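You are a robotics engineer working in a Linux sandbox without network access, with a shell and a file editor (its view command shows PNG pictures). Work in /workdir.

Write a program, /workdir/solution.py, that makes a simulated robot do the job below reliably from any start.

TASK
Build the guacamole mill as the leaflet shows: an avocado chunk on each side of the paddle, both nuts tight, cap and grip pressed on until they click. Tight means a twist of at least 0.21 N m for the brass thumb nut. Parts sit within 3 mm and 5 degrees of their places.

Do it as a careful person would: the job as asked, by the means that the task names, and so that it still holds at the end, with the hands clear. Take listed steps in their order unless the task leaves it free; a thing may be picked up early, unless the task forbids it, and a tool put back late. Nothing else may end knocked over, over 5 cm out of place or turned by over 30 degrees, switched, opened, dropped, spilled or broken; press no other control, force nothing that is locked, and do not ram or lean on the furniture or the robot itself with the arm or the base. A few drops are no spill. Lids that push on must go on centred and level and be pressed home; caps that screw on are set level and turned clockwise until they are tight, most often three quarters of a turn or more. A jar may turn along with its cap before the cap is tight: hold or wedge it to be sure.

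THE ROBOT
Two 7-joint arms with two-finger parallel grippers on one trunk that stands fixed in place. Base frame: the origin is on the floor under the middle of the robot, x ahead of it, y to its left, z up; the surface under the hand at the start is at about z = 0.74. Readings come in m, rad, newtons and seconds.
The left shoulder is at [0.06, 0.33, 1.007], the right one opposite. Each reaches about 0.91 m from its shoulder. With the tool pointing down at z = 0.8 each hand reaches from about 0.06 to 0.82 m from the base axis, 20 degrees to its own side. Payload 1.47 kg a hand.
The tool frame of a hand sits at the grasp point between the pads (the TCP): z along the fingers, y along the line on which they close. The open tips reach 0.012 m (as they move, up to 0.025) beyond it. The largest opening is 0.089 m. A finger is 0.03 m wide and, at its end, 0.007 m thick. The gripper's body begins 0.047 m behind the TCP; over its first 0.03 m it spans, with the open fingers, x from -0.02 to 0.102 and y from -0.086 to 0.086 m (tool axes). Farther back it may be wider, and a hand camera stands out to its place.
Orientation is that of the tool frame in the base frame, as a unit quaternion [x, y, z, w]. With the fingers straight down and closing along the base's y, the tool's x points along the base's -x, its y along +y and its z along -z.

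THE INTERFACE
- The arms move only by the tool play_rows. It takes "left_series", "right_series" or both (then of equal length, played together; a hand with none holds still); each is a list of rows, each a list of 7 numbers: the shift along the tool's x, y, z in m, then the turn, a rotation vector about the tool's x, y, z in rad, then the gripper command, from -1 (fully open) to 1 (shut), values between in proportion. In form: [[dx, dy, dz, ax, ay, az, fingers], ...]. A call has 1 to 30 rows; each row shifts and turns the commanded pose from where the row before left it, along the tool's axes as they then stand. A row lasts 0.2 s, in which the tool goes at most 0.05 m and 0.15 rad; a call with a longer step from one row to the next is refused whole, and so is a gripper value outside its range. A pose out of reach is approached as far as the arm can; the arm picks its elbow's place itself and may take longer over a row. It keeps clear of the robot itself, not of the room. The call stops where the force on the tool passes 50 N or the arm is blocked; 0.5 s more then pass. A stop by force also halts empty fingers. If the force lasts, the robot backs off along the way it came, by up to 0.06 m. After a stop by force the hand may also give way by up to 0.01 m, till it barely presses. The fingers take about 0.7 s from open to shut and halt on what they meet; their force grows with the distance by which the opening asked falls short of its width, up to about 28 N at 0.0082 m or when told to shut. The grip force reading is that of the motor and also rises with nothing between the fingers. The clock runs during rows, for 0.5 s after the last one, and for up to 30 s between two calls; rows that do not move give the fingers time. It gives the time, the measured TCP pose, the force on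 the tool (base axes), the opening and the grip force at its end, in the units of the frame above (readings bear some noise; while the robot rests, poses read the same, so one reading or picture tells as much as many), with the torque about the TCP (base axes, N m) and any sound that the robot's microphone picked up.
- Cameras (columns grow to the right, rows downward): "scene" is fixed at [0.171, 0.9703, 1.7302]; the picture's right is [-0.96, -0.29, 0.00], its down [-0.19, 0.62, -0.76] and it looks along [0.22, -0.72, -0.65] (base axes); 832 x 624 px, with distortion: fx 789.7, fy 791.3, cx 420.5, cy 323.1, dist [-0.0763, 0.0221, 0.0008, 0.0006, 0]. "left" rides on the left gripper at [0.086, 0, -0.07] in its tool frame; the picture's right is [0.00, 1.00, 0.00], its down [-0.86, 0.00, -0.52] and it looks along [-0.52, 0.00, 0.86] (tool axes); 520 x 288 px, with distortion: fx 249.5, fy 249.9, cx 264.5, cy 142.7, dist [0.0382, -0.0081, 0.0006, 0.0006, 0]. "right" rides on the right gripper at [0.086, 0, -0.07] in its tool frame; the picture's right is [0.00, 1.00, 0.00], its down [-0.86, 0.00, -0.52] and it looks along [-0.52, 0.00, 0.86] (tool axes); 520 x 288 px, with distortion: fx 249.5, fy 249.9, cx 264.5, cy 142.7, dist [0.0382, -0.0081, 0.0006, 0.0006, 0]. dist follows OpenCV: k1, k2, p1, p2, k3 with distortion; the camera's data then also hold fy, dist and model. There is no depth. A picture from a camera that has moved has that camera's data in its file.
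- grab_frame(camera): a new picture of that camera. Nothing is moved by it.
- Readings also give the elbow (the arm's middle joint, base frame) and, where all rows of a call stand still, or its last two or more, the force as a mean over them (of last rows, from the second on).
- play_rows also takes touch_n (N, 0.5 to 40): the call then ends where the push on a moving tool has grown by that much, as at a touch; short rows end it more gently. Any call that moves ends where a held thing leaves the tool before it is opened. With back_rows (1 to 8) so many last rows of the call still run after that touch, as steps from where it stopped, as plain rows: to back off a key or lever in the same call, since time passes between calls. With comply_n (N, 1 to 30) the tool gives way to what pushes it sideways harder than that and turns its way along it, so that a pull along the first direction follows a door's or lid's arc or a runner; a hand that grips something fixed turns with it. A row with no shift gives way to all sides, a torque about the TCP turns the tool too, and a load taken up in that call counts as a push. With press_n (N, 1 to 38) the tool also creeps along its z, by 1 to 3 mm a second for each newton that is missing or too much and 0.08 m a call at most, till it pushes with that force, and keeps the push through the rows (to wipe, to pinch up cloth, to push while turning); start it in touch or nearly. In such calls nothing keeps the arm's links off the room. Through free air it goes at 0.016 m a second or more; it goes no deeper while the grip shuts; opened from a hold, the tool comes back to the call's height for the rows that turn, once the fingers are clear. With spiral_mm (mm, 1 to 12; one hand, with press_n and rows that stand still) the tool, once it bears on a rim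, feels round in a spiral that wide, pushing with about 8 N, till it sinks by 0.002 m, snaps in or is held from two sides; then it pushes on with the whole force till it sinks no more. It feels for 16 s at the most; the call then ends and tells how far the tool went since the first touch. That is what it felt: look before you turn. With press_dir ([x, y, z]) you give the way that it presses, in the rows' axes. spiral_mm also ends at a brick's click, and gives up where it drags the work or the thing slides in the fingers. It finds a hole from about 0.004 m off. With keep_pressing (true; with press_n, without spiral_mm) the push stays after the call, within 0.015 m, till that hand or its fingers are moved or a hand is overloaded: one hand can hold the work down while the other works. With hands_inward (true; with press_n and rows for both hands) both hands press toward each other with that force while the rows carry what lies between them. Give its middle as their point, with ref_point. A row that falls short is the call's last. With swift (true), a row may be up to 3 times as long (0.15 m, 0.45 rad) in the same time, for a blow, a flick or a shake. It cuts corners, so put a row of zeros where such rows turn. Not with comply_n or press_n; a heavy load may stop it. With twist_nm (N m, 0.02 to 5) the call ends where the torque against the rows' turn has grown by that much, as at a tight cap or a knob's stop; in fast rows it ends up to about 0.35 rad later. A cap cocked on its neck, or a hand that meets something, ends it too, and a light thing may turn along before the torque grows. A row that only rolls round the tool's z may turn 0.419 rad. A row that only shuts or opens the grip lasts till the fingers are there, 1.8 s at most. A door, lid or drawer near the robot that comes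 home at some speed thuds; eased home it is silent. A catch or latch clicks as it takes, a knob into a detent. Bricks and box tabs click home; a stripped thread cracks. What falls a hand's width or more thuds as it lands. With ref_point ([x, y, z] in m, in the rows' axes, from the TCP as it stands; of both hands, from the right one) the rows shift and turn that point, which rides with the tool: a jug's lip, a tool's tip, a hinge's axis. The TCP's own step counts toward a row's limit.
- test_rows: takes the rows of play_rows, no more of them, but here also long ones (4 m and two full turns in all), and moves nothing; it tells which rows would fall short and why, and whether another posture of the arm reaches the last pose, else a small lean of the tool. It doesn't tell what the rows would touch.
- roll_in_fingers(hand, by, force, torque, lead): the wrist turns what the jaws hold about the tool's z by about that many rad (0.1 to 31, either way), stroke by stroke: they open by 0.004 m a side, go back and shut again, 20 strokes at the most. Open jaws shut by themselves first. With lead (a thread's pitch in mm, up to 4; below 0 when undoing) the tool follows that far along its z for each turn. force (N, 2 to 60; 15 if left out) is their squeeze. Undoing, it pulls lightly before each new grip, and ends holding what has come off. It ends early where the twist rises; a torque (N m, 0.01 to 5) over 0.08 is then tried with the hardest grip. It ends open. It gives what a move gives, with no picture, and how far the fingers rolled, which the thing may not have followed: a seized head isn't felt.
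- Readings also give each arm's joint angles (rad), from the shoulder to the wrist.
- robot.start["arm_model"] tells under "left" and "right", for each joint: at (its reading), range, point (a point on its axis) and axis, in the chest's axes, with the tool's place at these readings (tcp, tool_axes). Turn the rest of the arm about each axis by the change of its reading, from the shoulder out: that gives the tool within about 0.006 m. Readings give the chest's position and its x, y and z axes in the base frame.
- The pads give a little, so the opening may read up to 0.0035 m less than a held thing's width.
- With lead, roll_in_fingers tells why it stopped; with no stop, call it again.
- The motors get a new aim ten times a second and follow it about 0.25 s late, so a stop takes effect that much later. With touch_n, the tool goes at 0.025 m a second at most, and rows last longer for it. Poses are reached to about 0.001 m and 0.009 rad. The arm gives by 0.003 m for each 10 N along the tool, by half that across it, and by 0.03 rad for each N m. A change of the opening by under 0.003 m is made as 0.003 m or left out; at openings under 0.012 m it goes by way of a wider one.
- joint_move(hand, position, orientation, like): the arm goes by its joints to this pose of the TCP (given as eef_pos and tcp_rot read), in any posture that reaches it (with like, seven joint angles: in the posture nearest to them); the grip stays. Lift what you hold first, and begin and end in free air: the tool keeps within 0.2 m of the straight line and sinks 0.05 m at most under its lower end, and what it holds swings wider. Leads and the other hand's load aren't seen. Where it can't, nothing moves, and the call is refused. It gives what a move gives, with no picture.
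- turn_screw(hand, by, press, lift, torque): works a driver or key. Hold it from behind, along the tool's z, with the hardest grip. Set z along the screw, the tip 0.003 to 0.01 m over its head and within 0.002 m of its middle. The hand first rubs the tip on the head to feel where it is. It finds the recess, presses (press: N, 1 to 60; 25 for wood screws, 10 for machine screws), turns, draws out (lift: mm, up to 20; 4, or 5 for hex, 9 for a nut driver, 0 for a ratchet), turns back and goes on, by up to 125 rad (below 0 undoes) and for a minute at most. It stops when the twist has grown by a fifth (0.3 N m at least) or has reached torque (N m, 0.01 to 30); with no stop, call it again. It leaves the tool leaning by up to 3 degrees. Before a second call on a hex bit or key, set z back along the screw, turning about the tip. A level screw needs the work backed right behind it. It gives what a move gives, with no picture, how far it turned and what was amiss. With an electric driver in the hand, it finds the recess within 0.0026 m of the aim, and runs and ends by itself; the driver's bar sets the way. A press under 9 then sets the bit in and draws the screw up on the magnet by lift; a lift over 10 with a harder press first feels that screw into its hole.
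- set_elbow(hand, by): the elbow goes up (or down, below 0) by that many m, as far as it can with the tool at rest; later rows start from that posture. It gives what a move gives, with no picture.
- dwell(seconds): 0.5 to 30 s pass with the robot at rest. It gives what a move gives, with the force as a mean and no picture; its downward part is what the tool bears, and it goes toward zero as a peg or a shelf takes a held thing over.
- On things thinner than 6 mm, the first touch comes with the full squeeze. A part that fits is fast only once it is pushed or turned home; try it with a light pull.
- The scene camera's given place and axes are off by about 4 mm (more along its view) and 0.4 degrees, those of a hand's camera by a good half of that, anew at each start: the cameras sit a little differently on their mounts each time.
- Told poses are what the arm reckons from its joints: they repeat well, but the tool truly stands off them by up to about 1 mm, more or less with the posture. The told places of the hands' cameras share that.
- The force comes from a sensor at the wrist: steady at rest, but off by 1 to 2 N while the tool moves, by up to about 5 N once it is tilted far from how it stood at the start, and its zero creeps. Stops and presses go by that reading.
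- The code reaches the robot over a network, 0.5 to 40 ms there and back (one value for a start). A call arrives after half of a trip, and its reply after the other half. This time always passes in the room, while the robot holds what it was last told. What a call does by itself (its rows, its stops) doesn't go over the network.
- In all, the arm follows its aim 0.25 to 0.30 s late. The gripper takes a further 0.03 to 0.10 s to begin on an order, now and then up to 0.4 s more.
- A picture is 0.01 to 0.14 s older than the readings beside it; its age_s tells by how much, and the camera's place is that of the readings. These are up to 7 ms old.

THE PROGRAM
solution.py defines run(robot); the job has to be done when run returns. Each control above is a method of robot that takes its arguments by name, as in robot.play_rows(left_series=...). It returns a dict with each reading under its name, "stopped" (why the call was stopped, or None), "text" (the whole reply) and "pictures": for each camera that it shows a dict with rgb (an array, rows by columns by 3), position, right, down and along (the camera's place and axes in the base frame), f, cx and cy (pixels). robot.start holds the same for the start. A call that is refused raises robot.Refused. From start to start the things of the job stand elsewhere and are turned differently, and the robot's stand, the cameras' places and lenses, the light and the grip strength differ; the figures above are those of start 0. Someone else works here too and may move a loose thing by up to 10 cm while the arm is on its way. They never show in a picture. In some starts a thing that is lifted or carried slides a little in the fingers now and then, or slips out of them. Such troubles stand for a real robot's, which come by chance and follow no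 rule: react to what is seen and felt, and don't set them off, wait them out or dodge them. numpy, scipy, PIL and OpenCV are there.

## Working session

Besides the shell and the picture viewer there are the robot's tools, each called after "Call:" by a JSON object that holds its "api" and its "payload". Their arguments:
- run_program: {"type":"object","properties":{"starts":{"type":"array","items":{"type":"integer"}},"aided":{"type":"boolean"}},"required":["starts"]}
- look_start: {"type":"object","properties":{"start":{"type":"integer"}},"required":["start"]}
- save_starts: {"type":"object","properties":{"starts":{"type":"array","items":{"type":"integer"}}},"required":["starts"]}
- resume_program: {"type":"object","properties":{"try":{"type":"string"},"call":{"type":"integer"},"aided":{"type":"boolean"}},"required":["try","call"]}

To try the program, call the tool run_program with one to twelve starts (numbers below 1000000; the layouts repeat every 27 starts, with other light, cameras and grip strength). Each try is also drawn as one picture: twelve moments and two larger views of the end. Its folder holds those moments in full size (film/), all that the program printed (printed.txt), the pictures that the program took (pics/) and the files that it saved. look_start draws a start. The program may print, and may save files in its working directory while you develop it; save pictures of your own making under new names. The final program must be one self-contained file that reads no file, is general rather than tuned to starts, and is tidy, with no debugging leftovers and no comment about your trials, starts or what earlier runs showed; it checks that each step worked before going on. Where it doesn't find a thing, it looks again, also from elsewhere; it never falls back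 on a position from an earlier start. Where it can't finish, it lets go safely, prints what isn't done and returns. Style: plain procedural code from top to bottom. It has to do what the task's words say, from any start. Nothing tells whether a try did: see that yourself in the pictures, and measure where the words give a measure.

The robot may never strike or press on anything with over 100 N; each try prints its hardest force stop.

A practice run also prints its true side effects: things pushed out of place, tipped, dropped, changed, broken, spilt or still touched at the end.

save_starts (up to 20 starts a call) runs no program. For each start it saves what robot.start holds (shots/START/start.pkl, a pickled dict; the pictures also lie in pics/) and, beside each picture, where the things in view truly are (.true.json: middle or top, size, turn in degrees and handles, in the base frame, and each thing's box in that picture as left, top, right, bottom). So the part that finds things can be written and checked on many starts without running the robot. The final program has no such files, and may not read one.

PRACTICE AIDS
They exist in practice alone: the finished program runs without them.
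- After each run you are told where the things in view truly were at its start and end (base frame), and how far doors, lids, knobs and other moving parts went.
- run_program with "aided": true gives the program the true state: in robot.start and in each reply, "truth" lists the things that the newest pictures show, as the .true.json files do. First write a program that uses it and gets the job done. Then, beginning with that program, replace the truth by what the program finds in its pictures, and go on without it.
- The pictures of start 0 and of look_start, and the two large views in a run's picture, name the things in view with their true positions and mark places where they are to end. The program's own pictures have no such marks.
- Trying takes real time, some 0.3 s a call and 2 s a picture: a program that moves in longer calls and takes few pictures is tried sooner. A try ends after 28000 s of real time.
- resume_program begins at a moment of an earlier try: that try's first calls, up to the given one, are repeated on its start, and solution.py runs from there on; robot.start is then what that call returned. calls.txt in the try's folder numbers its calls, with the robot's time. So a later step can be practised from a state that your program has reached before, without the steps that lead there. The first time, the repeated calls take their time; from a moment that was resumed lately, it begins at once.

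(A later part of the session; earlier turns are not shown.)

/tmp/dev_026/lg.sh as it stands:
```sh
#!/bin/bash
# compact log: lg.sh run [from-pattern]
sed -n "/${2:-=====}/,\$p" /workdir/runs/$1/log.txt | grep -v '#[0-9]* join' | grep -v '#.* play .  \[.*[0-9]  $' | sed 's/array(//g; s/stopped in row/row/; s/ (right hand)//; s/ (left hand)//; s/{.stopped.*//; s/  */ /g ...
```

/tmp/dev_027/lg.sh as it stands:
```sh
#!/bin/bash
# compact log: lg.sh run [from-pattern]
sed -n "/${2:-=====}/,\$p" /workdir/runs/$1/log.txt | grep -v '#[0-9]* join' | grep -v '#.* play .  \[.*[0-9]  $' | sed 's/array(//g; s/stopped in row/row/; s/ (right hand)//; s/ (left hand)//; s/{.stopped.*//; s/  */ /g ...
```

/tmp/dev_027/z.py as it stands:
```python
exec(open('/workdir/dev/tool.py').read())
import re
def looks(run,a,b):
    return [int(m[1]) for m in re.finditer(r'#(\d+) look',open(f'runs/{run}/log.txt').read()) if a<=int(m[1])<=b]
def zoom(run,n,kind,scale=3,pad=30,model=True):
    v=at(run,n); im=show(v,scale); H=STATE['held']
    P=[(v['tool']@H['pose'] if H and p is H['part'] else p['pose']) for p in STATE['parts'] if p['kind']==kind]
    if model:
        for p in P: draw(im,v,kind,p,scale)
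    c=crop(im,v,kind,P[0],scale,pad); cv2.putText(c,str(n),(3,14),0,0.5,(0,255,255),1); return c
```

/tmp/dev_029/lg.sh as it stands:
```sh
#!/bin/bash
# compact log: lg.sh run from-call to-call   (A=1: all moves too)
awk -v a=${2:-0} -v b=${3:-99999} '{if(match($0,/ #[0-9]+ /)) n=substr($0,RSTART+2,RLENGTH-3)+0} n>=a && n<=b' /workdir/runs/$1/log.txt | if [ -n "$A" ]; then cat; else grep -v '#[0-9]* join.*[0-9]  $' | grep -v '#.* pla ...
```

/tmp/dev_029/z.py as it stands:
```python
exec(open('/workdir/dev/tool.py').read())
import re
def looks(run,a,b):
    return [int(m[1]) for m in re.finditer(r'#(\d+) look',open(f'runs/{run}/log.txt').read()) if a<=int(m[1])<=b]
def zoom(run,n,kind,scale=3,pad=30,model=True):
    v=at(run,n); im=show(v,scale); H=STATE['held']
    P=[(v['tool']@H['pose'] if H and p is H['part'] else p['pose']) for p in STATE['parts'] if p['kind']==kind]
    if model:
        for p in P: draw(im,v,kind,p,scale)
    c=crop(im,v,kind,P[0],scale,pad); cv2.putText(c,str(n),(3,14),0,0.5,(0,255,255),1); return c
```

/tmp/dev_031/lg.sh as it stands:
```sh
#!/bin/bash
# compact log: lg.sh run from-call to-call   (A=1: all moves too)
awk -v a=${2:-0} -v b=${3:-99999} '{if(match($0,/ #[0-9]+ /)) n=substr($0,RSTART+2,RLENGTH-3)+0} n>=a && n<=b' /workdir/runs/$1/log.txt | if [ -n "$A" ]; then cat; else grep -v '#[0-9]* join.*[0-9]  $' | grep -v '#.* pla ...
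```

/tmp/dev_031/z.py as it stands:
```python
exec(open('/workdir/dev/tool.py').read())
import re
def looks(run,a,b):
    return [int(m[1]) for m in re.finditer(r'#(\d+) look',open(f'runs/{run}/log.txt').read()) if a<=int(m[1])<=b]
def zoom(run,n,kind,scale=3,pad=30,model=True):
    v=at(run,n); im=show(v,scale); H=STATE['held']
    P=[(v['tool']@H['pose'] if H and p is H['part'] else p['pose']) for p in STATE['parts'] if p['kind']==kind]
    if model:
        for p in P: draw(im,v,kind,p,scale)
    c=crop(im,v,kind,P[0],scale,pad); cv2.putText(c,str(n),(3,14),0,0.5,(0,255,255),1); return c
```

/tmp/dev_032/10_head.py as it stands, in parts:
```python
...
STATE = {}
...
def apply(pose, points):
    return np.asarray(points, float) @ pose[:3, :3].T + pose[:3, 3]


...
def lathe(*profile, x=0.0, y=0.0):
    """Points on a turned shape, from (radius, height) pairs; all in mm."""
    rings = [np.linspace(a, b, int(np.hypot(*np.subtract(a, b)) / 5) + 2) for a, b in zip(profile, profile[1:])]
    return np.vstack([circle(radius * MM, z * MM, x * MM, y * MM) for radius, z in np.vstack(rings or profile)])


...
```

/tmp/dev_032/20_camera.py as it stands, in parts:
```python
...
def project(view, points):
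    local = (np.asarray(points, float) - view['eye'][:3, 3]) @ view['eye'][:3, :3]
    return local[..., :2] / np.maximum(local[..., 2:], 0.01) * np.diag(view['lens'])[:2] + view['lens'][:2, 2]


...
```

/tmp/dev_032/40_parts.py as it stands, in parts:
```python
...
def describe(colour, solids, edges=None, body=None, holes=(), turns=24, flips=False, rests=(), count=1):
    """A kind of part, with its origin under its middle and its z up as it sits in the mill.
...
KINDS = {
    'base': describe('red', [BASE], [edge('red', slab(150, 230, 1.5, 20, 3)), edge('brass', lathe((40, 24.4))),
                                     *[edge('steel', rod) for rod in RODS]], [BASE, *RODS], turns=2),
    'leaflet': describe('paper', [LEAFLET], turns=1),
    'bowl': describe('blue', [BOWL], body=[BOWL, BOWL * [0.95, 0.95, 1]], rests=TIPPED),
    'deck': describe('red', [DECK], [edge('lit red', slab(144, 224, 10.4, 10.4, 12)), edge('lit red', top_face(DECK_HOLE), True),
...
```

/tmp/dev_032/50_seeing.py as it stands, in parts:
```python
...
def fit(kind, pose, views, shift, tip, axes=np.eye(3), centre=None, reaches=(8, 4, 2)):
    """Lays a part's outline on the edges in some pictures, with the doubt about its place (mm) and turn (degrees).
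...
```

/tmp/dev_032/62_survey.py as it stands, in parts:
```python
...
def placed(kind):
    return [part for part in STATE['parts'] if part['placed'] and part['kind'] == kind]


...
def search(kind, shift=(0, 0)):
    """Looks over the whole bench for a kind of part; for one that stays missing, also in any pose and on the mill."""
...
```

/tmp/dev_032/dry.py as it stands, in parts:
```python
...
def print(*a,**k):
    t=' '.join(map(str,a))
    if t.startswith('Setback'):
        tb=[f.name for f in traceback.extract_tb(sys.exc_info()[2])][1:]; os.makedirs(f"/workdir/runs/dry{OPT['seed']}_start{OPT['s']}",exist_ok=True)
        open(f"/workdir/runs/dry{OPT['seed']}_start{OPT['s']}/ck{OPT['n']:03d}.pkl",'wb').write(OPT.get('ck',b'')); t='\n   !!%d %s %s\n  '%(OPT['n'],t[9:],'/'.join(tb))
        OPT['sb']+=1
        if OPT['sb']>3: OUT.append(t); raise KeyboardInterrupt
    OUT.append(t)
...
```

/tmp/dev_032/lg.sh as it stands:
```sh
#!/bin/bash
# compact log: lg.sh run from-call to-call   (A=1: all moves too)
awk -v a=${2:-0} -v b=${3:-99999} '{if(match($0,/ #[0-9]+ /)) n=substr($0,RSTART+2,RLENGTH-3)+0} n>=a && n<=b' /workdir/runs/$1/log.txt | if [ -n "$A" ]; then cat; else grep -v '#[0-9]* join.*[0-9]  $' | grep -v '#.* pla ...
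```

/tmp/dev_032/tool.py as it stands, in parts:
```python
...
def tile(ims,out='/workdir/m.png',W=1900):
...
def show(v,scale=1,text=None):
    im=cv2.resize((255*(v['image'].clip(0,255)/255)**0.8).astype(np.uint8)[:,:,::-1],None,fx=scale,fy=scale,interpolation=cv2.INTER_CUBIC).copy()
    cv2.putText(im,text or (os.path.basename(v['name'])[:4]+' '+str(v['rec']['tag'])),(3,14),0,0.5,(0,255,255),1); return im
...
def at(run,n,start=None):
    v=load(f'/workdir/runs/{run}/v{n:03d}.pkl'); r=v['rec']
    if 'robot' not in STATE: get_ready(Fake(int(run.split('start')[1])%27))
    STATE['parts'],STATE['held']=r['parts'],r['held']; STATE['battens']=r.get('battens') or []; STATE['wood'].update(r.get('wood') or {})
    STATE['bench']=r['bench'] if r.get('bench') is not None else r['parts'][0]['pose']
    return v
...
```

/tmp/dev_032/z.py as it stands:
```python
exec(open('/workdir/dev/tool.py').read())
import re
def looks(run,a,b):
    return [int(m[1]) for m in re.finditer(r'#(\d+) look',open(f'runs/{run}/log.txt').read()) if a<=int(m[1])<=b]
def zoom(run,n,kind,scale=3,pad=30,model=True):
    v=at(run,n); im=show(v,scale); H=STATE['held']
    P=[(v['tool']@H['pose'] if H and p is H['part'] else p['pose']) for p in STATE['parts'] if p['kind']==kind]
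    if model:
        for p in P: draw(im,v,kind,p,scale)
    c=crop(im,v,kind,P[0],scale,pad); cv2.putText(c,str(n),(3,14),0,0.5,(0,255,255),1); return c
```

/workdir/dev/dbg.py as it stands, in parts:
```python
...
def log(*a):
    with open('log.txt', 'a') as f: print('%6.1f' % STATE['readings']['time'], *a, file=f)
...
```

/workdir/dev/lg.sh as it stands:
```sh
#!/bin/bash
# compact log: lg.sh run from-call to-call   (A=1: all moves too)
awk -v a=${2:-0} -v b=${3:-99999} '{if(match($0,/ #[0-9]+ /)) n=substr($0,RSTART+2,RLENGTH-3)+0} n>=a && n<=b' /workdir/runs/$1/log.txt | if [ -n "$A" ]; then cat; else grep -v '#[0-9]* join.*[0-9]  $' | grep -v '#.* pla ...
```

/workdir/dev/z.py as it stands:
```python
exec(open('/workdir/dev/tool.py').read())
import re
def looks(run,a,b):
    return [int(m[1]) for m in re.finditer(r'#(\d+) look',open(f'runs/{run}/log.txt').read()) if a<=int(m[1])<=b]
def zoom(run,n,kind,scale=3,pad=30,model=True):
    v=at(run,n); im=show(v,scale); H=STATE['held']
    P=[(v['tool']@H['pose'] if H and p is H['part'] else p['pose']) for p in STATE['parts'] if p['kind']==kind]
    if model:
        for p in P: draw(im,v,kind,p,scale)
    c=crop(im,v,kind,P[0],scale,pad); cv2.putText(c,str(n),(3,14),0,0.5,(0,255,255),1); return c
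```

```bash
cd /workdir; grep -n "=====" runs/032_start293/log.txt | cut -c1-80 | tail -22 | head -16; W=190 dev/lg.sh 032_start293 640 800 | grep -v route | grep -v "measure \(deck\|bridge\)" | head -100
```

```text
714: 852.2 ===== short spacer checkpoint 441 real 93008
724: 855.7 ===== short spacer checkpoint 445 real 93014
767: 900.9 ===== short spacer checkpoint 473 real 93094
778: 904.6 ===== bridge checkpoint 477 real 93099
897:1018.3 ===== bridge checkpoint 545 real 93433
906:1022.4 ===== nut checkpoint 548 real 93438
962:1213.2 ===== nut checkpoint 582 real 93915
972:1216.4 ===== nut checkpoint 585 real 93920
1028:1406.5 ===== nut checkpoint 619 real 94350
1039:1409.3 ===== crank checkpoint 622 real 94354
1082:1459.6 ===== crank checkpoint 651 real 94421
1091:1463.8 ===== cap checkpoint 654 real 94428
1141:1528.7 ===== cap checkpoint 687 real 94535
1151:1533.0 ===== grip checkpoint 690 real 94540
1208:1604.3 ===== cap checkpoint 727 real 94632
1273:1666.9 ===== cap checkpoint 768 real 94712
1444.5 in hand 0.49 [ 0. -0.0001 -0.0002] [-0. -0.1 -0.1] [ 0.33 0.25 0.06 -0.05 0.25]
1446.5 #643 play r {'touch_n': 8} [ 0.5621 -0.161 1.0144] F [0.0, 0.7, -0.7] T [-0.11, 0.01, 0.02] w 0.0241 27.8 
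1447.5 line [0.0008 0.0003 0.0295] [-0.0121 -0.4522 -0.1489]
1448.5 line [-0.0004 -0.0002 0.0269] [-0.2686 0.273 0.3362]
1449.3 line [ 0.0002 -0.0005 0.026 ] [ 0.141 0.0368 -0.1495]
1454.2 #647 play r {'touch_n': 4} [ 0.5629 -0.161 0.9822] F [0.0, 0.5, 0.0] T [-0.07, 0.0, 0.01] w 0.0241 28.2 row 22: TOUCH 
1454.2 height -0.0006 [0.0006 0.0005] True
1459.6 ===== crank checkpoint 651
1463.8 measure crank 0.52 [ 0.5617 -0.1383 0.956 ] [ 0.0004 0.0003 -0. ] 1.8
1463.8 off crank 0.0003 0.5
1463.8 ===== cap checkpoint 654
1468.2 close look cap [(0.93, [ 0.3466, -0.1893, 0.761 ]), 0)]
1479.4 #660 play r {'touch_n': 8} [ 0.3538 -0.1851 0.864 ] F [0.0, 0.2, -0.5] T [-0.05, 0.01, 0.02] w 0.0319 0.0 
1481.0 #661 play r {'touch_n': 8} [ 0.3532 -0.1855 0.8392] F [-0.3, 0.4, -0.4] T [-0.07, -0.04, 0.02] w 0.0319 0.0 
1481.0 close look cap [(0.95, [ 0.3466, -0.1893, 0.7611]), 0)]
1481.0 to beat 0.96
1481.0 way round cap [ 0.3466 -0.1893 0.7611] 0 [0. 0. 1.] 0 None
1481.0 plan right 2.54 0.04 tool lean 0
1499.2 #665 play r {'touch_n': 8} [ 0.3469 -0.189 0.8687] F [-0.3, 0.4, -0.7] T [-0.07, -0.04, 0.02] w 0.0319 0.0 
1500.9 #666 play r {'touch_n': 8} [ 0.3466 -0.1892 0.8394] F [0.0, 0.5, -0.3] T [-0.08, 0.0, 0.02] w 0.0319 0.1 
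1501.9 hover cap 0.7 [-0.0001 0. -0.0002] 0
1504.9 #670 play r {'touch_n': 4} [ 0.3468 -0.1888 0.7986] F [-0.3, 0.6, -0.4] T [-0.11, -0.03, 0.02] w 0.04 0.0 
1506.9 #671 play r {'touch_n': 4} [ 0.3468 -0.1892 0.779 ] F [-0.1, 0.4, -0.6] T [-0.08, 0.0, 0.01] w 0.04 0.0 
1508.1 in hand 0.86 [-0.0001 -0. -0.0005] [ 0. 0. -0.] [0.72]
1515.2 in hand 0.95 [-0.0001 -0. -0.0001] [-0. 0.1 0. ] [ 0.82 0.76 0.71 -0.06 0.72]
1518.0 #679 play r {'touch_n': 8} [ 0.5622 -0.1389 1.0155] F [-0.2, 0.5, -0.8] T [-0.09, -0.03, 0.02] w 0.0185 28.2 
1519.0 line [0.0001 0.0001 0.0167] [-0.2455 0.0817 0.4737]
1519.7 line [0. 0.0001 0.0156] [-0.2422 -0.0812 -0.1741]
1520.7 line [-0.0001 0.0001 0.0124] [ 0.3168 0.3351 -0.1746]
1523.8 #683 play r {'touch_n': 4} [ 0.5617 -0.1394 0.996 ] F [-0.1, 0.3, 0.3] T [-0.06, -0.03, 0.02] w 0.0185 28.3 row 13: TOUCH 
1523.8 height 0.001 [-0.0003 -0.0002] True
1525.0 #684 play r {'press_n': 13} [ 0.5621 -0.1387 0.9948] F [-2.2, -0.6, 11.9] T [-0.12, 0.11, 0.01] w 0.0185 27.9 {'heard': 'snap'}
1528.7 ===== cap checkpoint 687
1533.0 measure crank 0.63 [ 0.5616 -0.1387 0.956 ] [-0.0001 -0.0007 -0. ] 2.0
1533.0 measure cap 1.0 [ 0.5621 -0.1399 0.968 ] [ 0.0001 -0.001 0. ] 92.4
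1533.0 off cap 0.0007 0.0
1533.0 ===== grip checkpoint 690
1543.1 #692 play r {'touch_n': 8} [ 0.3609 -0.2709 0.9113] F [0.1, 1.2, -0.1] T [-0.21, 0.06, -0.06] w 0.0263 0.1 
1545.7 #693 play r {'touch_n': 8} [ 0.361 -0.2717 0.8618] F [0.1, 0.9, -0.1] T [-0.18, 0.05, -0.05] w 0.0263 0.1 
1545.7 close look grip [(0.95, [ 0.379 , -0.2397, 0.7695]), 0)]
1557.3 #697 play r {'touch_n': 8} [ 0.3926 -0.2394 0.9048] F [-0.2, 0.3, -0.6] T [-0.05, -0.02, 0.03] w 0.0263 0.0 
1559.9 #698 play r {'touch_n': 8} [ 0.3915 -0.2394 0.8548] F [-0.1, 0.1, -0.4] T [-0.03, -0.01, 0.03] w 0.0263 0.0 
1559.9 close look grip [(0.81, [ 0.379 , -0.2396, 0.7695]), 0)]
1559.9 to beat 0.72
1559.9 way round grip [ 0.379 -0.2396 0.7695] 0 [ 0. -0. 1.] -1 None
1559.9 plan right 0.75 0.048 tool lean 0
1571.8 #702 play r {'touch_n': 8} [ 0.379 -0.2392 0.9014] F [-0.2, 0.2, -0.4] T [-0.04, -0.02, 0.01] w 0.0263 0.0 
1574.4 #703 play r {'touch_n': 8} [ 0.3789 -0.2393 0.8512] F [-0.2, 0.4, -0.6] T [-0.08, -0.01, 0.02] w 0.0263 0.1 
1575.3 hover grip 0.94 [ 0.0003 0. -0.0002] 0
1578.4 #707 play r {'touch_n': 4} [ 0.3791 -0.2393 0.8111] F [0.0, 0.5, -0.4] T [-0.09, 0.02, 0.02] w 0.0484 0.0 
1580.3 #708 play r {'touch_n': 4} [ 0.3797 -0.2395 0.7912] F [-0.2, 0.5, -0.8] T [-0.1, -0.01, 0.02] w 0.0484 0.1 
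1581.5 in hand 0.72 [ 0.0003 -0. -0. ] [-0. -0.2 -0. ] [0.39]
1589.6 in hand 0.95 [-0.0003 0. -0.0004] [0.1 0.3 0. ] [0.8 0.72 0.68 0.01 0.71]
1591.9 #717 play r {'touch_n': 8} [ 0.5639 -0.2034 1.034 ] F [-0.2, 0.2, -0.6] T [-0.05, 0.0, 0.01] w 0.0255 28.1 
1592.8 line [-0.0003 0. 0.0271] [ 0.2056 0.2196 -0.0405]
1593.8 line [-0.0002 0.0001 0.025 ] [-0.2812 0.3786 -0.0344]
1594.8 line [ 0.0009 -0.0001 0.022 ] [ 0.0466 -0.2671 -0.0546]
1596.7 #721 play r {'touch_n': 4} [ 0.5649 -0.2037 1.0209] F [-0.1, 0.4, -0.7] T [-0.08, -0.01, 0.01] w 0.0255 27.9 row 7: TOUCH {'heard': 'pop', 'stopped in row 7 (right hand)': "the force 
1596.7 height 0.0169 [ 0.001 -0.0001] True
1598.2 #722 play r {'touch_n': 4} [ 0.5652 -0.2043 1.0169] F [-0.2, -0.9, 1.5] T [-0.1, -0.01, 0.02] w 0.0255 28.1 row 5: TOUCH 
1598.2 height 0.0129 [ 0.0014 -0.0008] True
1599.4 #723 play r {'touch_n': 4} [ 0.5643 -0.204 1.0138] F [-0.2, 0.6, -0.5] T [-0.11, -0.02, 0.01] w 0.0255 27.8 row 3: TOUCH {'heard': 'thud', 'stopped in row 3 (right hand)': "the force 
1599.4 height 0.0098 [ 0.0007 -0.0006] True
1600.8 #724 play r {'touch_n': 4} [ 0.5641 -0.2037 1.0067] F [0.0, 0.2, -0.6] T [-0.06, 0.01, 0.02] w 0.0255 28.1 
1600.8 height 0.0027 [ 0.0001 -0.0001] False
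1604.3 ===== cap checkpoint 727
1607.7 measure crank 0.51 [ 0.5589 -0.138 0.9559] [-0.002 -0.0004 0. ] 3.5
1607.7 measure cap 0.0 [ 0.5594 -0.1392 0.9679] [0. 0. 0.] 94.0
1613.4 measure crank 0.61 [ 0.5584 -0.1383 0.9559] [-0.0002 0.0002 0. ] 4.7
1613.4 measure cap 0.0 [ 0.5589 -0.1395 0.9679] [0. 0. 0.] 95.2
1666.9 search round cap [(0.67, [ 0.6051, -0.1349, 0.8722]), 64, True)]
1666.9 search cap [(0.67, [ 0.6051, -0.1349, 0.8722]), 64, True)]
1666.9 ===== cap checkpoint 768
1677.1 #771 play r {'touch_n': 8} [ 0.605 -0.0969 0.9971] F [-1.0, 0.1, -1.3] T [-0.1, -0.14, 0.1] w 0.0888 0.0 
1677.1 close look cap []
1685.3 #775 play r {'touch_n': 8} [ 0.6371 -0.1312 0.9831] F [-0.2, 0.3, -0.5] T [-0.06, -0.02, 0.03] w 0.0888 0.1 
1685.3 close look cap [(0.41, [ 0.4897, -0.4824, 0.7608]), 90)]
1685.3 to beat 0
1685.3 askew [(0.45, 0.39, [ 0.603 , -0.1352, 0.8742]), 137)]
1685.3 hole cap facing -0.99 0.85 59
1685.3 way round cap [ 0.6051 -0.1353 0.8742] 52 [ 0.7846 -0.011 0.6199] -42 True
1712.7 #779 play r {'touch_n': 8} [ 0.6054 -0.0976 0.9986] F [-1.1, 0.1, -1.1] T [-0.07, -0.15, 0.12] w 0.0888 0.0 
1712.7 close look cap []
1720.8 #783 play r {'touch_n': 8} [ 0.6372 -0.1357 0.9851] F [-0.1, 0.3, -0.5] T [-0.05, -0.01, 0.04] w 0.0888 0.0 
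1720.8 close look cap [(0.47, [ 0.4897, -0.4829, 0.7608]), 90)]
1720.8 to beat 0
1720.8 askew [(0.48, 0.43, [ 0.603 , -0.1351, 0.8755]), 141)]
1720.8 hole cap facing -1.0 0.88 65
1720.8 way round cap [ 0.605 -0.1354 0.8756] 48 [ 0.7442 -0.0187 0.6676] -37 True
1720.8 SETBACK there is no way to move the cap aside 
1720.8 ===== cap checkpoint 786
1748.7 #789 play r {'touch_n': 8} [ 0.6052 -0.0973 1.0004] F [-0.9, 0.0, -0.8] T [-0.06, -0.12, 0.1] w 0.0888 0.0 
1748.7 close look cap []
1756.9 #793 play r {'touch_n': 8} [ 0.6373 -0.1357 0.9869] F [0.0, 0.3, -0.5] T [-0.06, 0.02, 0.03] w 0.0888 0.1 
1756.9 close look cap [(0.52, [ 0.4895, -0.4826, 0.7608]), 90)]
1756.9 to beat 0
1756.9 askew [(0.48, 0.42, [ 0.6031, -0.1351, 0.8749]), 139)]
1764.0 close look cap [(0.02, [ 0.4895, -0.4826, 0.7608]), 90)]
1767.6 close look cap [(0.07, [ 0.4895, -0.4826, 0.7608]), 90)]
1767.6 to beat 0
```

```bash
cd /workdir; cat dev/50_seeing.py | sed -n 1,215p; cat /tmp/tr.py
```

```text
# ---------------------------------------------------------------- seeing the parts

# Scores from which a part counts as seen, as found, and as found in just that pose.
SEEN, SURE, PLAIN = 0.3, 0.45, 0.7


def ramp(value, start, end):
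    return np.clip((value - start) / (end - start), 0, 1)


def likeness(view, colour):
    """For each pixel, how much it looks like a colour, judged against the wood as that camera last saw it from above."""
    if not view['maps']:
        logs = np.log(cv2.GaussianBlur(view['image'], (0, 0), 0.6) + 6)
        shades = np.stack([logs.mean(2), logs[..., 0] - logs[..., 1], logs[..., 1] - logs[..., 2]])
        wood = (np.abs(shades[1] - 0.24) < 0.12) & (np.abs(shades[2] - 0.5) < 0.2) & (shades[0] > np.median(shades[0]))
        if wood.mean() > 0.03 and view['eye'][2, 2] < -0.6:
            STATE['wood'][view['hand']] = np.median(shades[:, wood], 1)
        usual = STATE['wood'].get(view['hand'], [np.percentile(shades[0], 80), 0.23, 0.47])
        light, red, yellow = shades - np.float32(usual)[:, None, None]
        ripe = ramp(yellow + red + 0.7 * light, -0.1, 0.1)
        glare = ramp(view['image'][..., 1], 195, 220) * ramp(light, 0.15, 0.3) * ramp(yellow, -0.44, -0.36)
        view['maps'] = {
            'red': ramp(red - 0.6 * yellow, 0.06, 0.2) * ramp(red, -0.04, 0.05) * ramp(light, -1.9, -1.4),
            'green': ramp(red, -0.03, -0.12) * ramp(yellow - 2 * red, 0.15, 0.35) * (1 - ripe),
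            'avocado': ramp(red, 0.04, -0.08) * ramp(yellow, 0.15, 0.4) * ripe,
            'brass': np.maximum(ramp(yellow, 0.17, 0.45) * ramp(red, -0.14, -0.04), glare),
            'blue': ramp(yellow + red, -0.45, -0.85),
            'black': ramp(light + 2 * np.minimum(yellow + red, 0), -0.7, -1.15) * ramp(yellow + red, 0.22, 0.05)
            * ramp(yellow + red, -0.95, -0.7) * ramp(red, -0.36, -0.26),
            'grey': ramp(yellow + red, -0.1, -0.3) * ramp(yellow + red, -0.95, -0.7) * ramp(light, -0.9, -0.5),
            'tin': ramp(yellow + red, -0.2, -0.45) * ramp(yellow + red, -1.1, -0.85) * ramp(light, -0.9, -0.5),
            'paper': ramp(yellow + red, -0.1, -0.25) * ramp(light, -1.0, -0.6),
            'steel': ramp(yellow + red + 0.15 * light, 0.0, -0.25),
            'yellow': ramp(yellow, 0.17, 0.5), 'light': ramp(light, -1.0, 0.3), 'dark': ramp(light, -0.7, -2.4)}
        view['maps']['lit red'] = view['maps']['red'] * ramp(light, -1.4, -0.3)
        view['maps']['lit black'] = view['maps']['black'] * ramp(light, -1.8, -0.7)
    return view['maps'][colour]


def outline(view, points):
    """Spots along the outline of a convex piece, their pixels and outward normals, and the outline itself."""
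    pixels = project(view, points)
    ring = cv2.convexHull(pixels.astype(np.float32), returnPoints=False)[:, 0]
    edges = pixels[np.roll(ring, -1)] - pixels[ring]
    lengths = np.linalg.norm(edges, axis=1) + 1e-9
    ends = np.cumsum(lengths)
    marks = np.linspace(0, ends[-1], int(np.clip(ends[-1] / 3, 8, 200)), endpoint=False)
    edge = np.searchsorted(ends, marks, 'right')
    back = ((ends[edge] - marks) / lengths[edge])[:, None]
    spots = points[ring[edge]] * back + points[np.roll(ring, -1)[edge]] * (1 - back)
    normals = edges[edge, ::-1] * [1, -1] / lengths[edge, None]
    return spots, project(view, spots), normals, pixels[ring].astype(np.float32)


def depth_in(ring, pixels):
    """How far some pixels lie inside a convex outline."""
    normals = (np.roll(ring, -1, 0) - ring)[:, ::-1] * [1, -1]
    normals /= np.linalg.norm(normals, axis=1)[:, None] + 1e-9
    return ((ring * normals).sum(1) - pixels @ normals.T).min(1)


def contours(view, kind, pose):
    """The visible stretches of a part's edges: (colour, spots, pixels, normals away from the colour) for each."""
    edges = KINDS[kind]['edges']
    lines = [outline(view, apply(pose, piece['points'])) for piece in edges]
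    found = []
    for piece, (spots, pixels, normals, _) in zip(edges, lines):
        seen = visible(view, spots)
        for ring in view.get('hidden', ()):
            seen &= depth_in(ring, pixels) < -2
        if np.ptp(piece['points'][:, 2]) == 0:
            seen &= unit(view['eye'][:3, 3] - spots[0]) @ pose[:3, 2] * (1 if piece['points'][0, 2] else -1) > 0.3
        if piece['within'] is not None:
            seen &= depth_in(outline(view, apply(pose, piece['within']))[3], pixels) > 2
        for other, line in zip(edges, lines):
            if other is not piece and other['colour'] == piece['colour'] and np.ptp(other['points'][:, 2]) > 0:
                seen &= piece['inward'] | (depth_in(line[3], pixels) < -1)
        if seen.any():
            found.append((piece['colour'], spots[seen], pixels[seen], normals[seen] * (-1 if piece['inward'] else 1)))
    return found


def nudged(pose, centre, axes, change):
    """A pose shifted and turned about a centre, along the given axes."""
    spin = turn(axes @ change[3:6])
    return frame(centre + spin @ (pose[:3, 3] - centre) + axes @ change[:3], spin @ pose[:3, :3])


def part_rows(view, kind, pose, reach):
    """The edge rows of a part, each with a last entry that is 0 on shiny steel and 1 on plain colours."""
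    rows = [np.c_[edge_rows(view, *line, reach, likeness(view, colour)), np.full(len(line[0]), colour != 'steel')]
            for colour, *line in contours(view, kind, pose)]
    rows = np.vstack(rows or [np.zeros((0, 9))])
    rows[:, 7] = ramp(rows[:, 7], 0.05, 0.4)
    return rows


def fit(kind, pose, views, shift, tip, axes=np.eye(3), centre=None, reaches=(8, 4, 2)):
    """Lays a part's outline on the edges in some pictures, with the doubt about its place (mm) and turn (degrees).

    Returns the pose, and the share of its visible outline that lies on edges of its colour."""
    spread = np.r_[np.multiply(shift, MM), np.radians(tip), 0.4] + 1e-6
    centre = apply(pose, KINDS[kind]['middle']) if centre is None else centre
    change, share = np.zeros(7), 0.0
    for reach in reaches:
        now = nudged(pose, centre, axes, change)
        rows = np.vstack([part_rows(view, kind, now, reach) for view in views])
        offsets, strength, plain = rows[:, 6:].T
        if plain.sum() < 8:
            return now, 0.0
        effect = np.c_[effect_on(rows, centre + axes @ change[:3], axes), np.ones(len(rows))]
        weights = strength * (0.3 + 0.7 * plain) * min(0.25, 30 / len(rows))
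        step, misses = robust_step(effect, offsets - change[6], weights, spread, change, reach)
        change += step
        share = np.average(strength * (np.abs(misses) < 1.5), weights=plain)
    return nudged(pose, centre, axes, change), share


def sharpness(kind, pose, views):
    """How closely a part's outline follows the edges in some pictures, from 0 to 1."""
    rows = np.vstack([part_rows(view, kind, pose, 2) for view in views])
    if len(rows) < 4:
        return 0.0
    offsets, strength, plain = rows[:, 6:].T
    near = np.exp(-((offsets - np.clip(np.median(offsets), -0.5, 0.5)) / 0.7) ** 2)
    return np.average(strength * near, weights=0.3 + 0.7 * plain)


def calibrate(views, parts=()):
    """The camera's true mount on the tool, from where the open fingers and some level parts show in its pictures."""
    spread = np.r_[1.1 * MM, 1.1 * MM, 2.5 * MM, [0.0035] * 3, 0.3, np.tile([0.004, 0.004, 0.03, 0.4], len(parts))]
    error = np.zeros(len(spread))
    for reach in (14, 8, 4, 3, 3):
        effects, offsets, weights = [], [], []
        for view in views:
            view['eye'] = view['tool'] @ CAMERA_MOUNT @ frame(error[:3], turn(error[3:6]))
            found = [(finger_rows(view, reach), 6, None)]
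            for index, part in enumerate(parts if reach < 5 else ()):
                x, y, spin = error[7 + 4 * index:10 + 4 * index]
                pose = nudged(part['pose'], middle_of(part), np.eye(3), [x, y, 0, 0, 0, spin])
                found.append((part_rows(view, part['kind'], pose, reach), 10 + 4 * index, middle_of(part)))
            for rows, column, centre in found:
                effect = np.zeros((len(rows), len(error)))
                effect[:, :6], effect[:, column] = -effect_on(rows, view['eye'][:3, 3], view['eye'][:3, :3]), 1
                if centre is not None:
                    effect[:, column - 3:column] = effect_on(rows, centre, np.eye(3))[:, [0, 1, 5]]
                effects.append(effect)
                offsets.append(rows[:, 6] - error[column])
                weights.append((rows[:, 7] > 0.2) / len(views) if centre is None else 0.04 * rows[:, 7] * rows[:, 8])
        error += robust_step(np.vstack(effects), np.hstack(offsets), np.hstack(weights), spread, error, reach)[0]
    return CAMERA_MOUNT @ frame(error[:3], turn(error[3:6]))





def clear_pixels(view):
    """The pixels that look at the table top and not at a finger, the leaflet or the mill, or its parts of the colour sought."""
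    if 'clear' not in view:
        height, width = view['image'].shape[:2]
        mask = np.zeros((height, width), np.uint8)
        mask[4:-4, 4:-4] = 1
        if 'bench' in STATE:
            spots = on_level(view, np.stack(np.meshgrid(np.arange(width), np.arange(height)), -1), TABLE_TOP)
            local = apply(inverse(STATE['bench']), spots)
            mask &= (local[..., 0] > TABLE_EDGE + 3 * MM) & (local[..., 1] > WALL + 10 * MM)
        for low, high in finger_boxes(view['opening']):
            box = np.stack(np.meshgrid(*np.transpose([low - 1.5 * MM, high + 1.5 * MM])), -1).reshape(-1, 3)
            cv2.fillConvexPoly(mask, cv2.convexHull(project(view, apply(view['tool'], box)).astype(np.int32)), 0)
        for part in STATE['parts']:
            if part['placed'] and (part['kind'] == 'leaflet' or view.get('sought') in (None, KINDS[part['kind']]['colour'])):
                for solid in KINDS[part['kind']]['solids'] if part['kind'] == 'base' else [KINDS[part['kind']]['body']]:
                    cv2.fillConvexPoly(mask, cv2.convexHull(np.int32(project(view, apply(part['pose'], solid)))), 0)
        view['clear'] = mask.astype(np.float32)
    return view['clear']


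def silhouette(kind, to_pixels, size):
    """A part's main colour as a mask, and a band beside it."""
    shape = np.zeros(size, np.uint8)
    for value, pieces in ((1, KINDS[kind]['solids']), (0, KINDS[kind]['holes'])):
        for piece in pieces:
            cv2.fillConvexPoly(shape, cv2.convexHull(np.int32(to_pixels(piece) * 16)), value, shift=4)
    return shape, cv2.dilate(shape, np.ones((13, 13))) - cv2.dilate(shape, np.ones((3, 3)))


def cover(kind, pose, views):
    """How well a part's shape covers a patch of its colour and no more, from 0 to 1."""
    scores, weights = [0.0], [0.1]
    for view in views:
        points = apply(pose, np.vstack(KINDS[kind]['solids']))
        pixels = project(view, points)
        low, high = np.int32(np.maximum([pixels.min(0) - 8, pixels.max(0) + 9], 0))
        window = np.s_[low[1]:high[1], low[0]:high[0]]
        clear, like = clear_pixels(view)[window], likeness(view, KINDS[kind]['colour'])[window]
        if clear.any():
            inside, beside = silhouette(kind, lambda piece: project(view, apply(pose, piece)) - low, clear.shape) * clear
            scores.append((like * inside).sum() / (inside.sum() + 1) - 1.5 * (like * beside).sum() / (beside.sum() + 1))
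            weights.append(sample(clear_pixels(view), pixels[None]).mean() ** 2)
    return np.average(scores, weights=weights)


def resting(kind, middle, heading, lean, level):
    """The pose of a part with its middle over a spot and its lowest point on a level."""
    axes = turn(Z * heading) @ turn(Y * np.radians(lean))
    pose = frame(middle - axes @ KINDS[kind]['middle'], axes)
    return shifted(pose, Z * (level - apply(pose, KINDS[kind]['body'])[:, 2].min()))


def is_tipped(pose):
    return 4 < lean_of(pose) < 80

import pickle,sys,glob,re
def tr(run,a,b,names):
    for f in sorted(glob.glob(f'/workdir/runs/{run}/v*.pkl'),key=lambda f:int(re.search(r'v(\d+)\.',f)[1])):
        n=int(re.search(r'v(\d+)\.',f)[1])
        if a<=n<=b:
            d=pickle.load(open(f,'rb'))
            print(n,d['hand'][0],' | '.join('%s %s t%s y%s'%(t['name'].split()[-1],t['centre'],t.get('tilt'),t['yaw']) for t in d['truth'] or [] if any(k in t['name'] for k in names)))
if __name__=='__main__': tr(sys.argv[1],int(sys.argv[2]),int(sys.argv[3]),sys.argv[4:])
```

```bash
cd /workdir; cat > /tmp/a.py <<'E'
exec(open('/workdir/dev/z.py').read())
import glob
KINDS['pin']=describe('light',[lathe((3.6,32),y=-62)],count=0)
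ims=[]
for f in sorted(glob.glob('runs/03[12]_*/log.txt')):
    run=f.split('/')[1]; L=open(f).read().split('\n'); tag=None; last=None; lookn=None; rec={}
    for i,l in enumerate(L):
        m=re.search(r'===== (.*) checkpoint',l)
        if m: tag=m[1]
        m=re.search(r'#(\d+) look',l)
        if m: lookn=int(m[1])
        if 'measure crank' in l and 'seat' not in rec: rec.setdefault('first',lookn); rec['last']=lookn
        if tag=='grip' and ' line ' in l and 'seat' not in rec: rec['seat']=lookn
        if 'seat' in rec and ' height ' in l and 'h' not in rec: rec['h']=l
    if 'h' not in rec: continue
    tilt=lambda v:[t['tilt'] for t in v['rec']['truth'] if 'crank' in t['name'] and 'grip' not in t['name']]
    t0=tilt(at(run,rec['first']))
    vs=at(run,rec['seat']); seat=STATE['held']['seat']['pose']; crank=placed('crank')[0]['pose']
    v=at(run,rec['last']); t1=tilt(v)
    p,share=fit('pin',crank,[v],(2,2,0.01),(0.01,0.01,0.01),reaches=(4,3,2))
    top=apply(p,[0,-0.062,0.032])
    print(run,'tilt',t0,t1,'pin-model',((p-crank)[:2,3]*1000).round(1),round(share,2),'pin-seat',((top-seat[:3,3])[:2]*1000).round(1),rec['h'][14:])
    im=show(v,6); c=(project(v,top[None])[0]*6).astype(int); ims.append(im[max(c[1]-110,0):c[1]+110,c[0]-110:c[0]+110])
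tile(ims)
E
python3 /tmp/a.py
```

```text
031_start271 tilt [6] [3] pin-model [-0.1  0.1] 1.0 pin-seat [ 0.1 -1.1] 0.0031 [-0.0003 -0.    ] False
031_start272 tilt [5] [2] pin-model [-0.2  0.6] 1.0 pin-seat [-0.2 -0.6] 0.0021 [ 0.0003 -0.0001] False
031_start274 tilt [5] [2] pin-model [-0.1  0.4] 1.0 pin-seat [-0.1 -0.8] 0.0023 [ 0.0006 -0.0003] False
031_start276 tilt [5] [2] pin-model [-0.3  0.2] 1.0 pin-seat [-0.3 -1. ] 0.0017 [ 0.0003 -0.0004] False
031_start277 tilt [5] [2] pin-model [0.1 0.2] 1.0 pin-seat [ 0.1 -1. ] 0.0027 [-0.0002 -0.0004] False
031_start279 tilt [4] [1] pin-model [0.1 0.5] 1.0 pin-seat [ 0.1 -0.7] 0.003 [ 0.     -0.0001] False
031_start280 tilt [5] [2] pin-model [-0.   0.2] 1.0 pin-seat [-0. -1.] 0.0175 [ 0.0008 -0.0002] True
031_start283 tilt [5] [2] pin-model [-0.3  0.3] 1.0 pin-seat [-0.2 -0.9] 0.0022 [ 0.0002 -0.0003] False
031_start286 tilt [4] [2] pin-model [0.  0.5] 1.0 pin-seat [ 0.1 -0.7] 0.0016 [-0.0008 -0.0005] False
032_start289 tilt [4] [2] pin-model [0.3 0.7] 1.0 pin-seat [ 0.3 -0.5] 0.0025 [0.0005 0.    ] False
032_start290 tilt [6] [3] pin-model [-0.   0.1] 0.99 pin-seat [-0.  -1.1] 0.0199 [-0.0001  0.0002] True
032_start291 tilt [5] [2] pin-model [-0.1  0.1] 1.0 pin-seat [-0.1 -1.1] 0.0035 [ 0.0003 -0.0003] False
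032_start292 tilt [6] [3] pin-model [-0.   0.2] 0.99 pin-seat [-0. -1.] 0.0022 [ 0.0002 -0.0007] False
032_start293 tilt [5] [3] pin-model [0.2 0.3] 1.0 pin-seat [ 0.2 -0.9] 0.0169 [ 0.001  -0.0001] True
032_start294 tilt [5] [2] pin-model [-0.3  0.2] 1.0 pin-seat [-0.2 -1. ] 0.0019 [ 0.0005 -0.0007] False
032_start295 tilt [4] [2] pin-model [-0.4  0.5] 1.0 pin-seat [-0.4 -0.7] 0.0028 [-0.0002 -0.0001] False
032_start300 tilt [5] [3] pin-model [-0.1  0.4] 1.0 pin-seat [-0.1 -0.8] 0.002 [-0.      0.0006] False
032_start312 tilt [6] [3] pin-model [0.3 0.3] 1.0 pin-seat [ 0.2 -0.9] 0.0177 [0.0001 0.0003] True
032_start314 tilt [4] [2] pin-model [-0.1  0.1] 1.0 pin-seat [-0.1 -1.1] 0.0015 [ 0.0002 -0.0006] False
```

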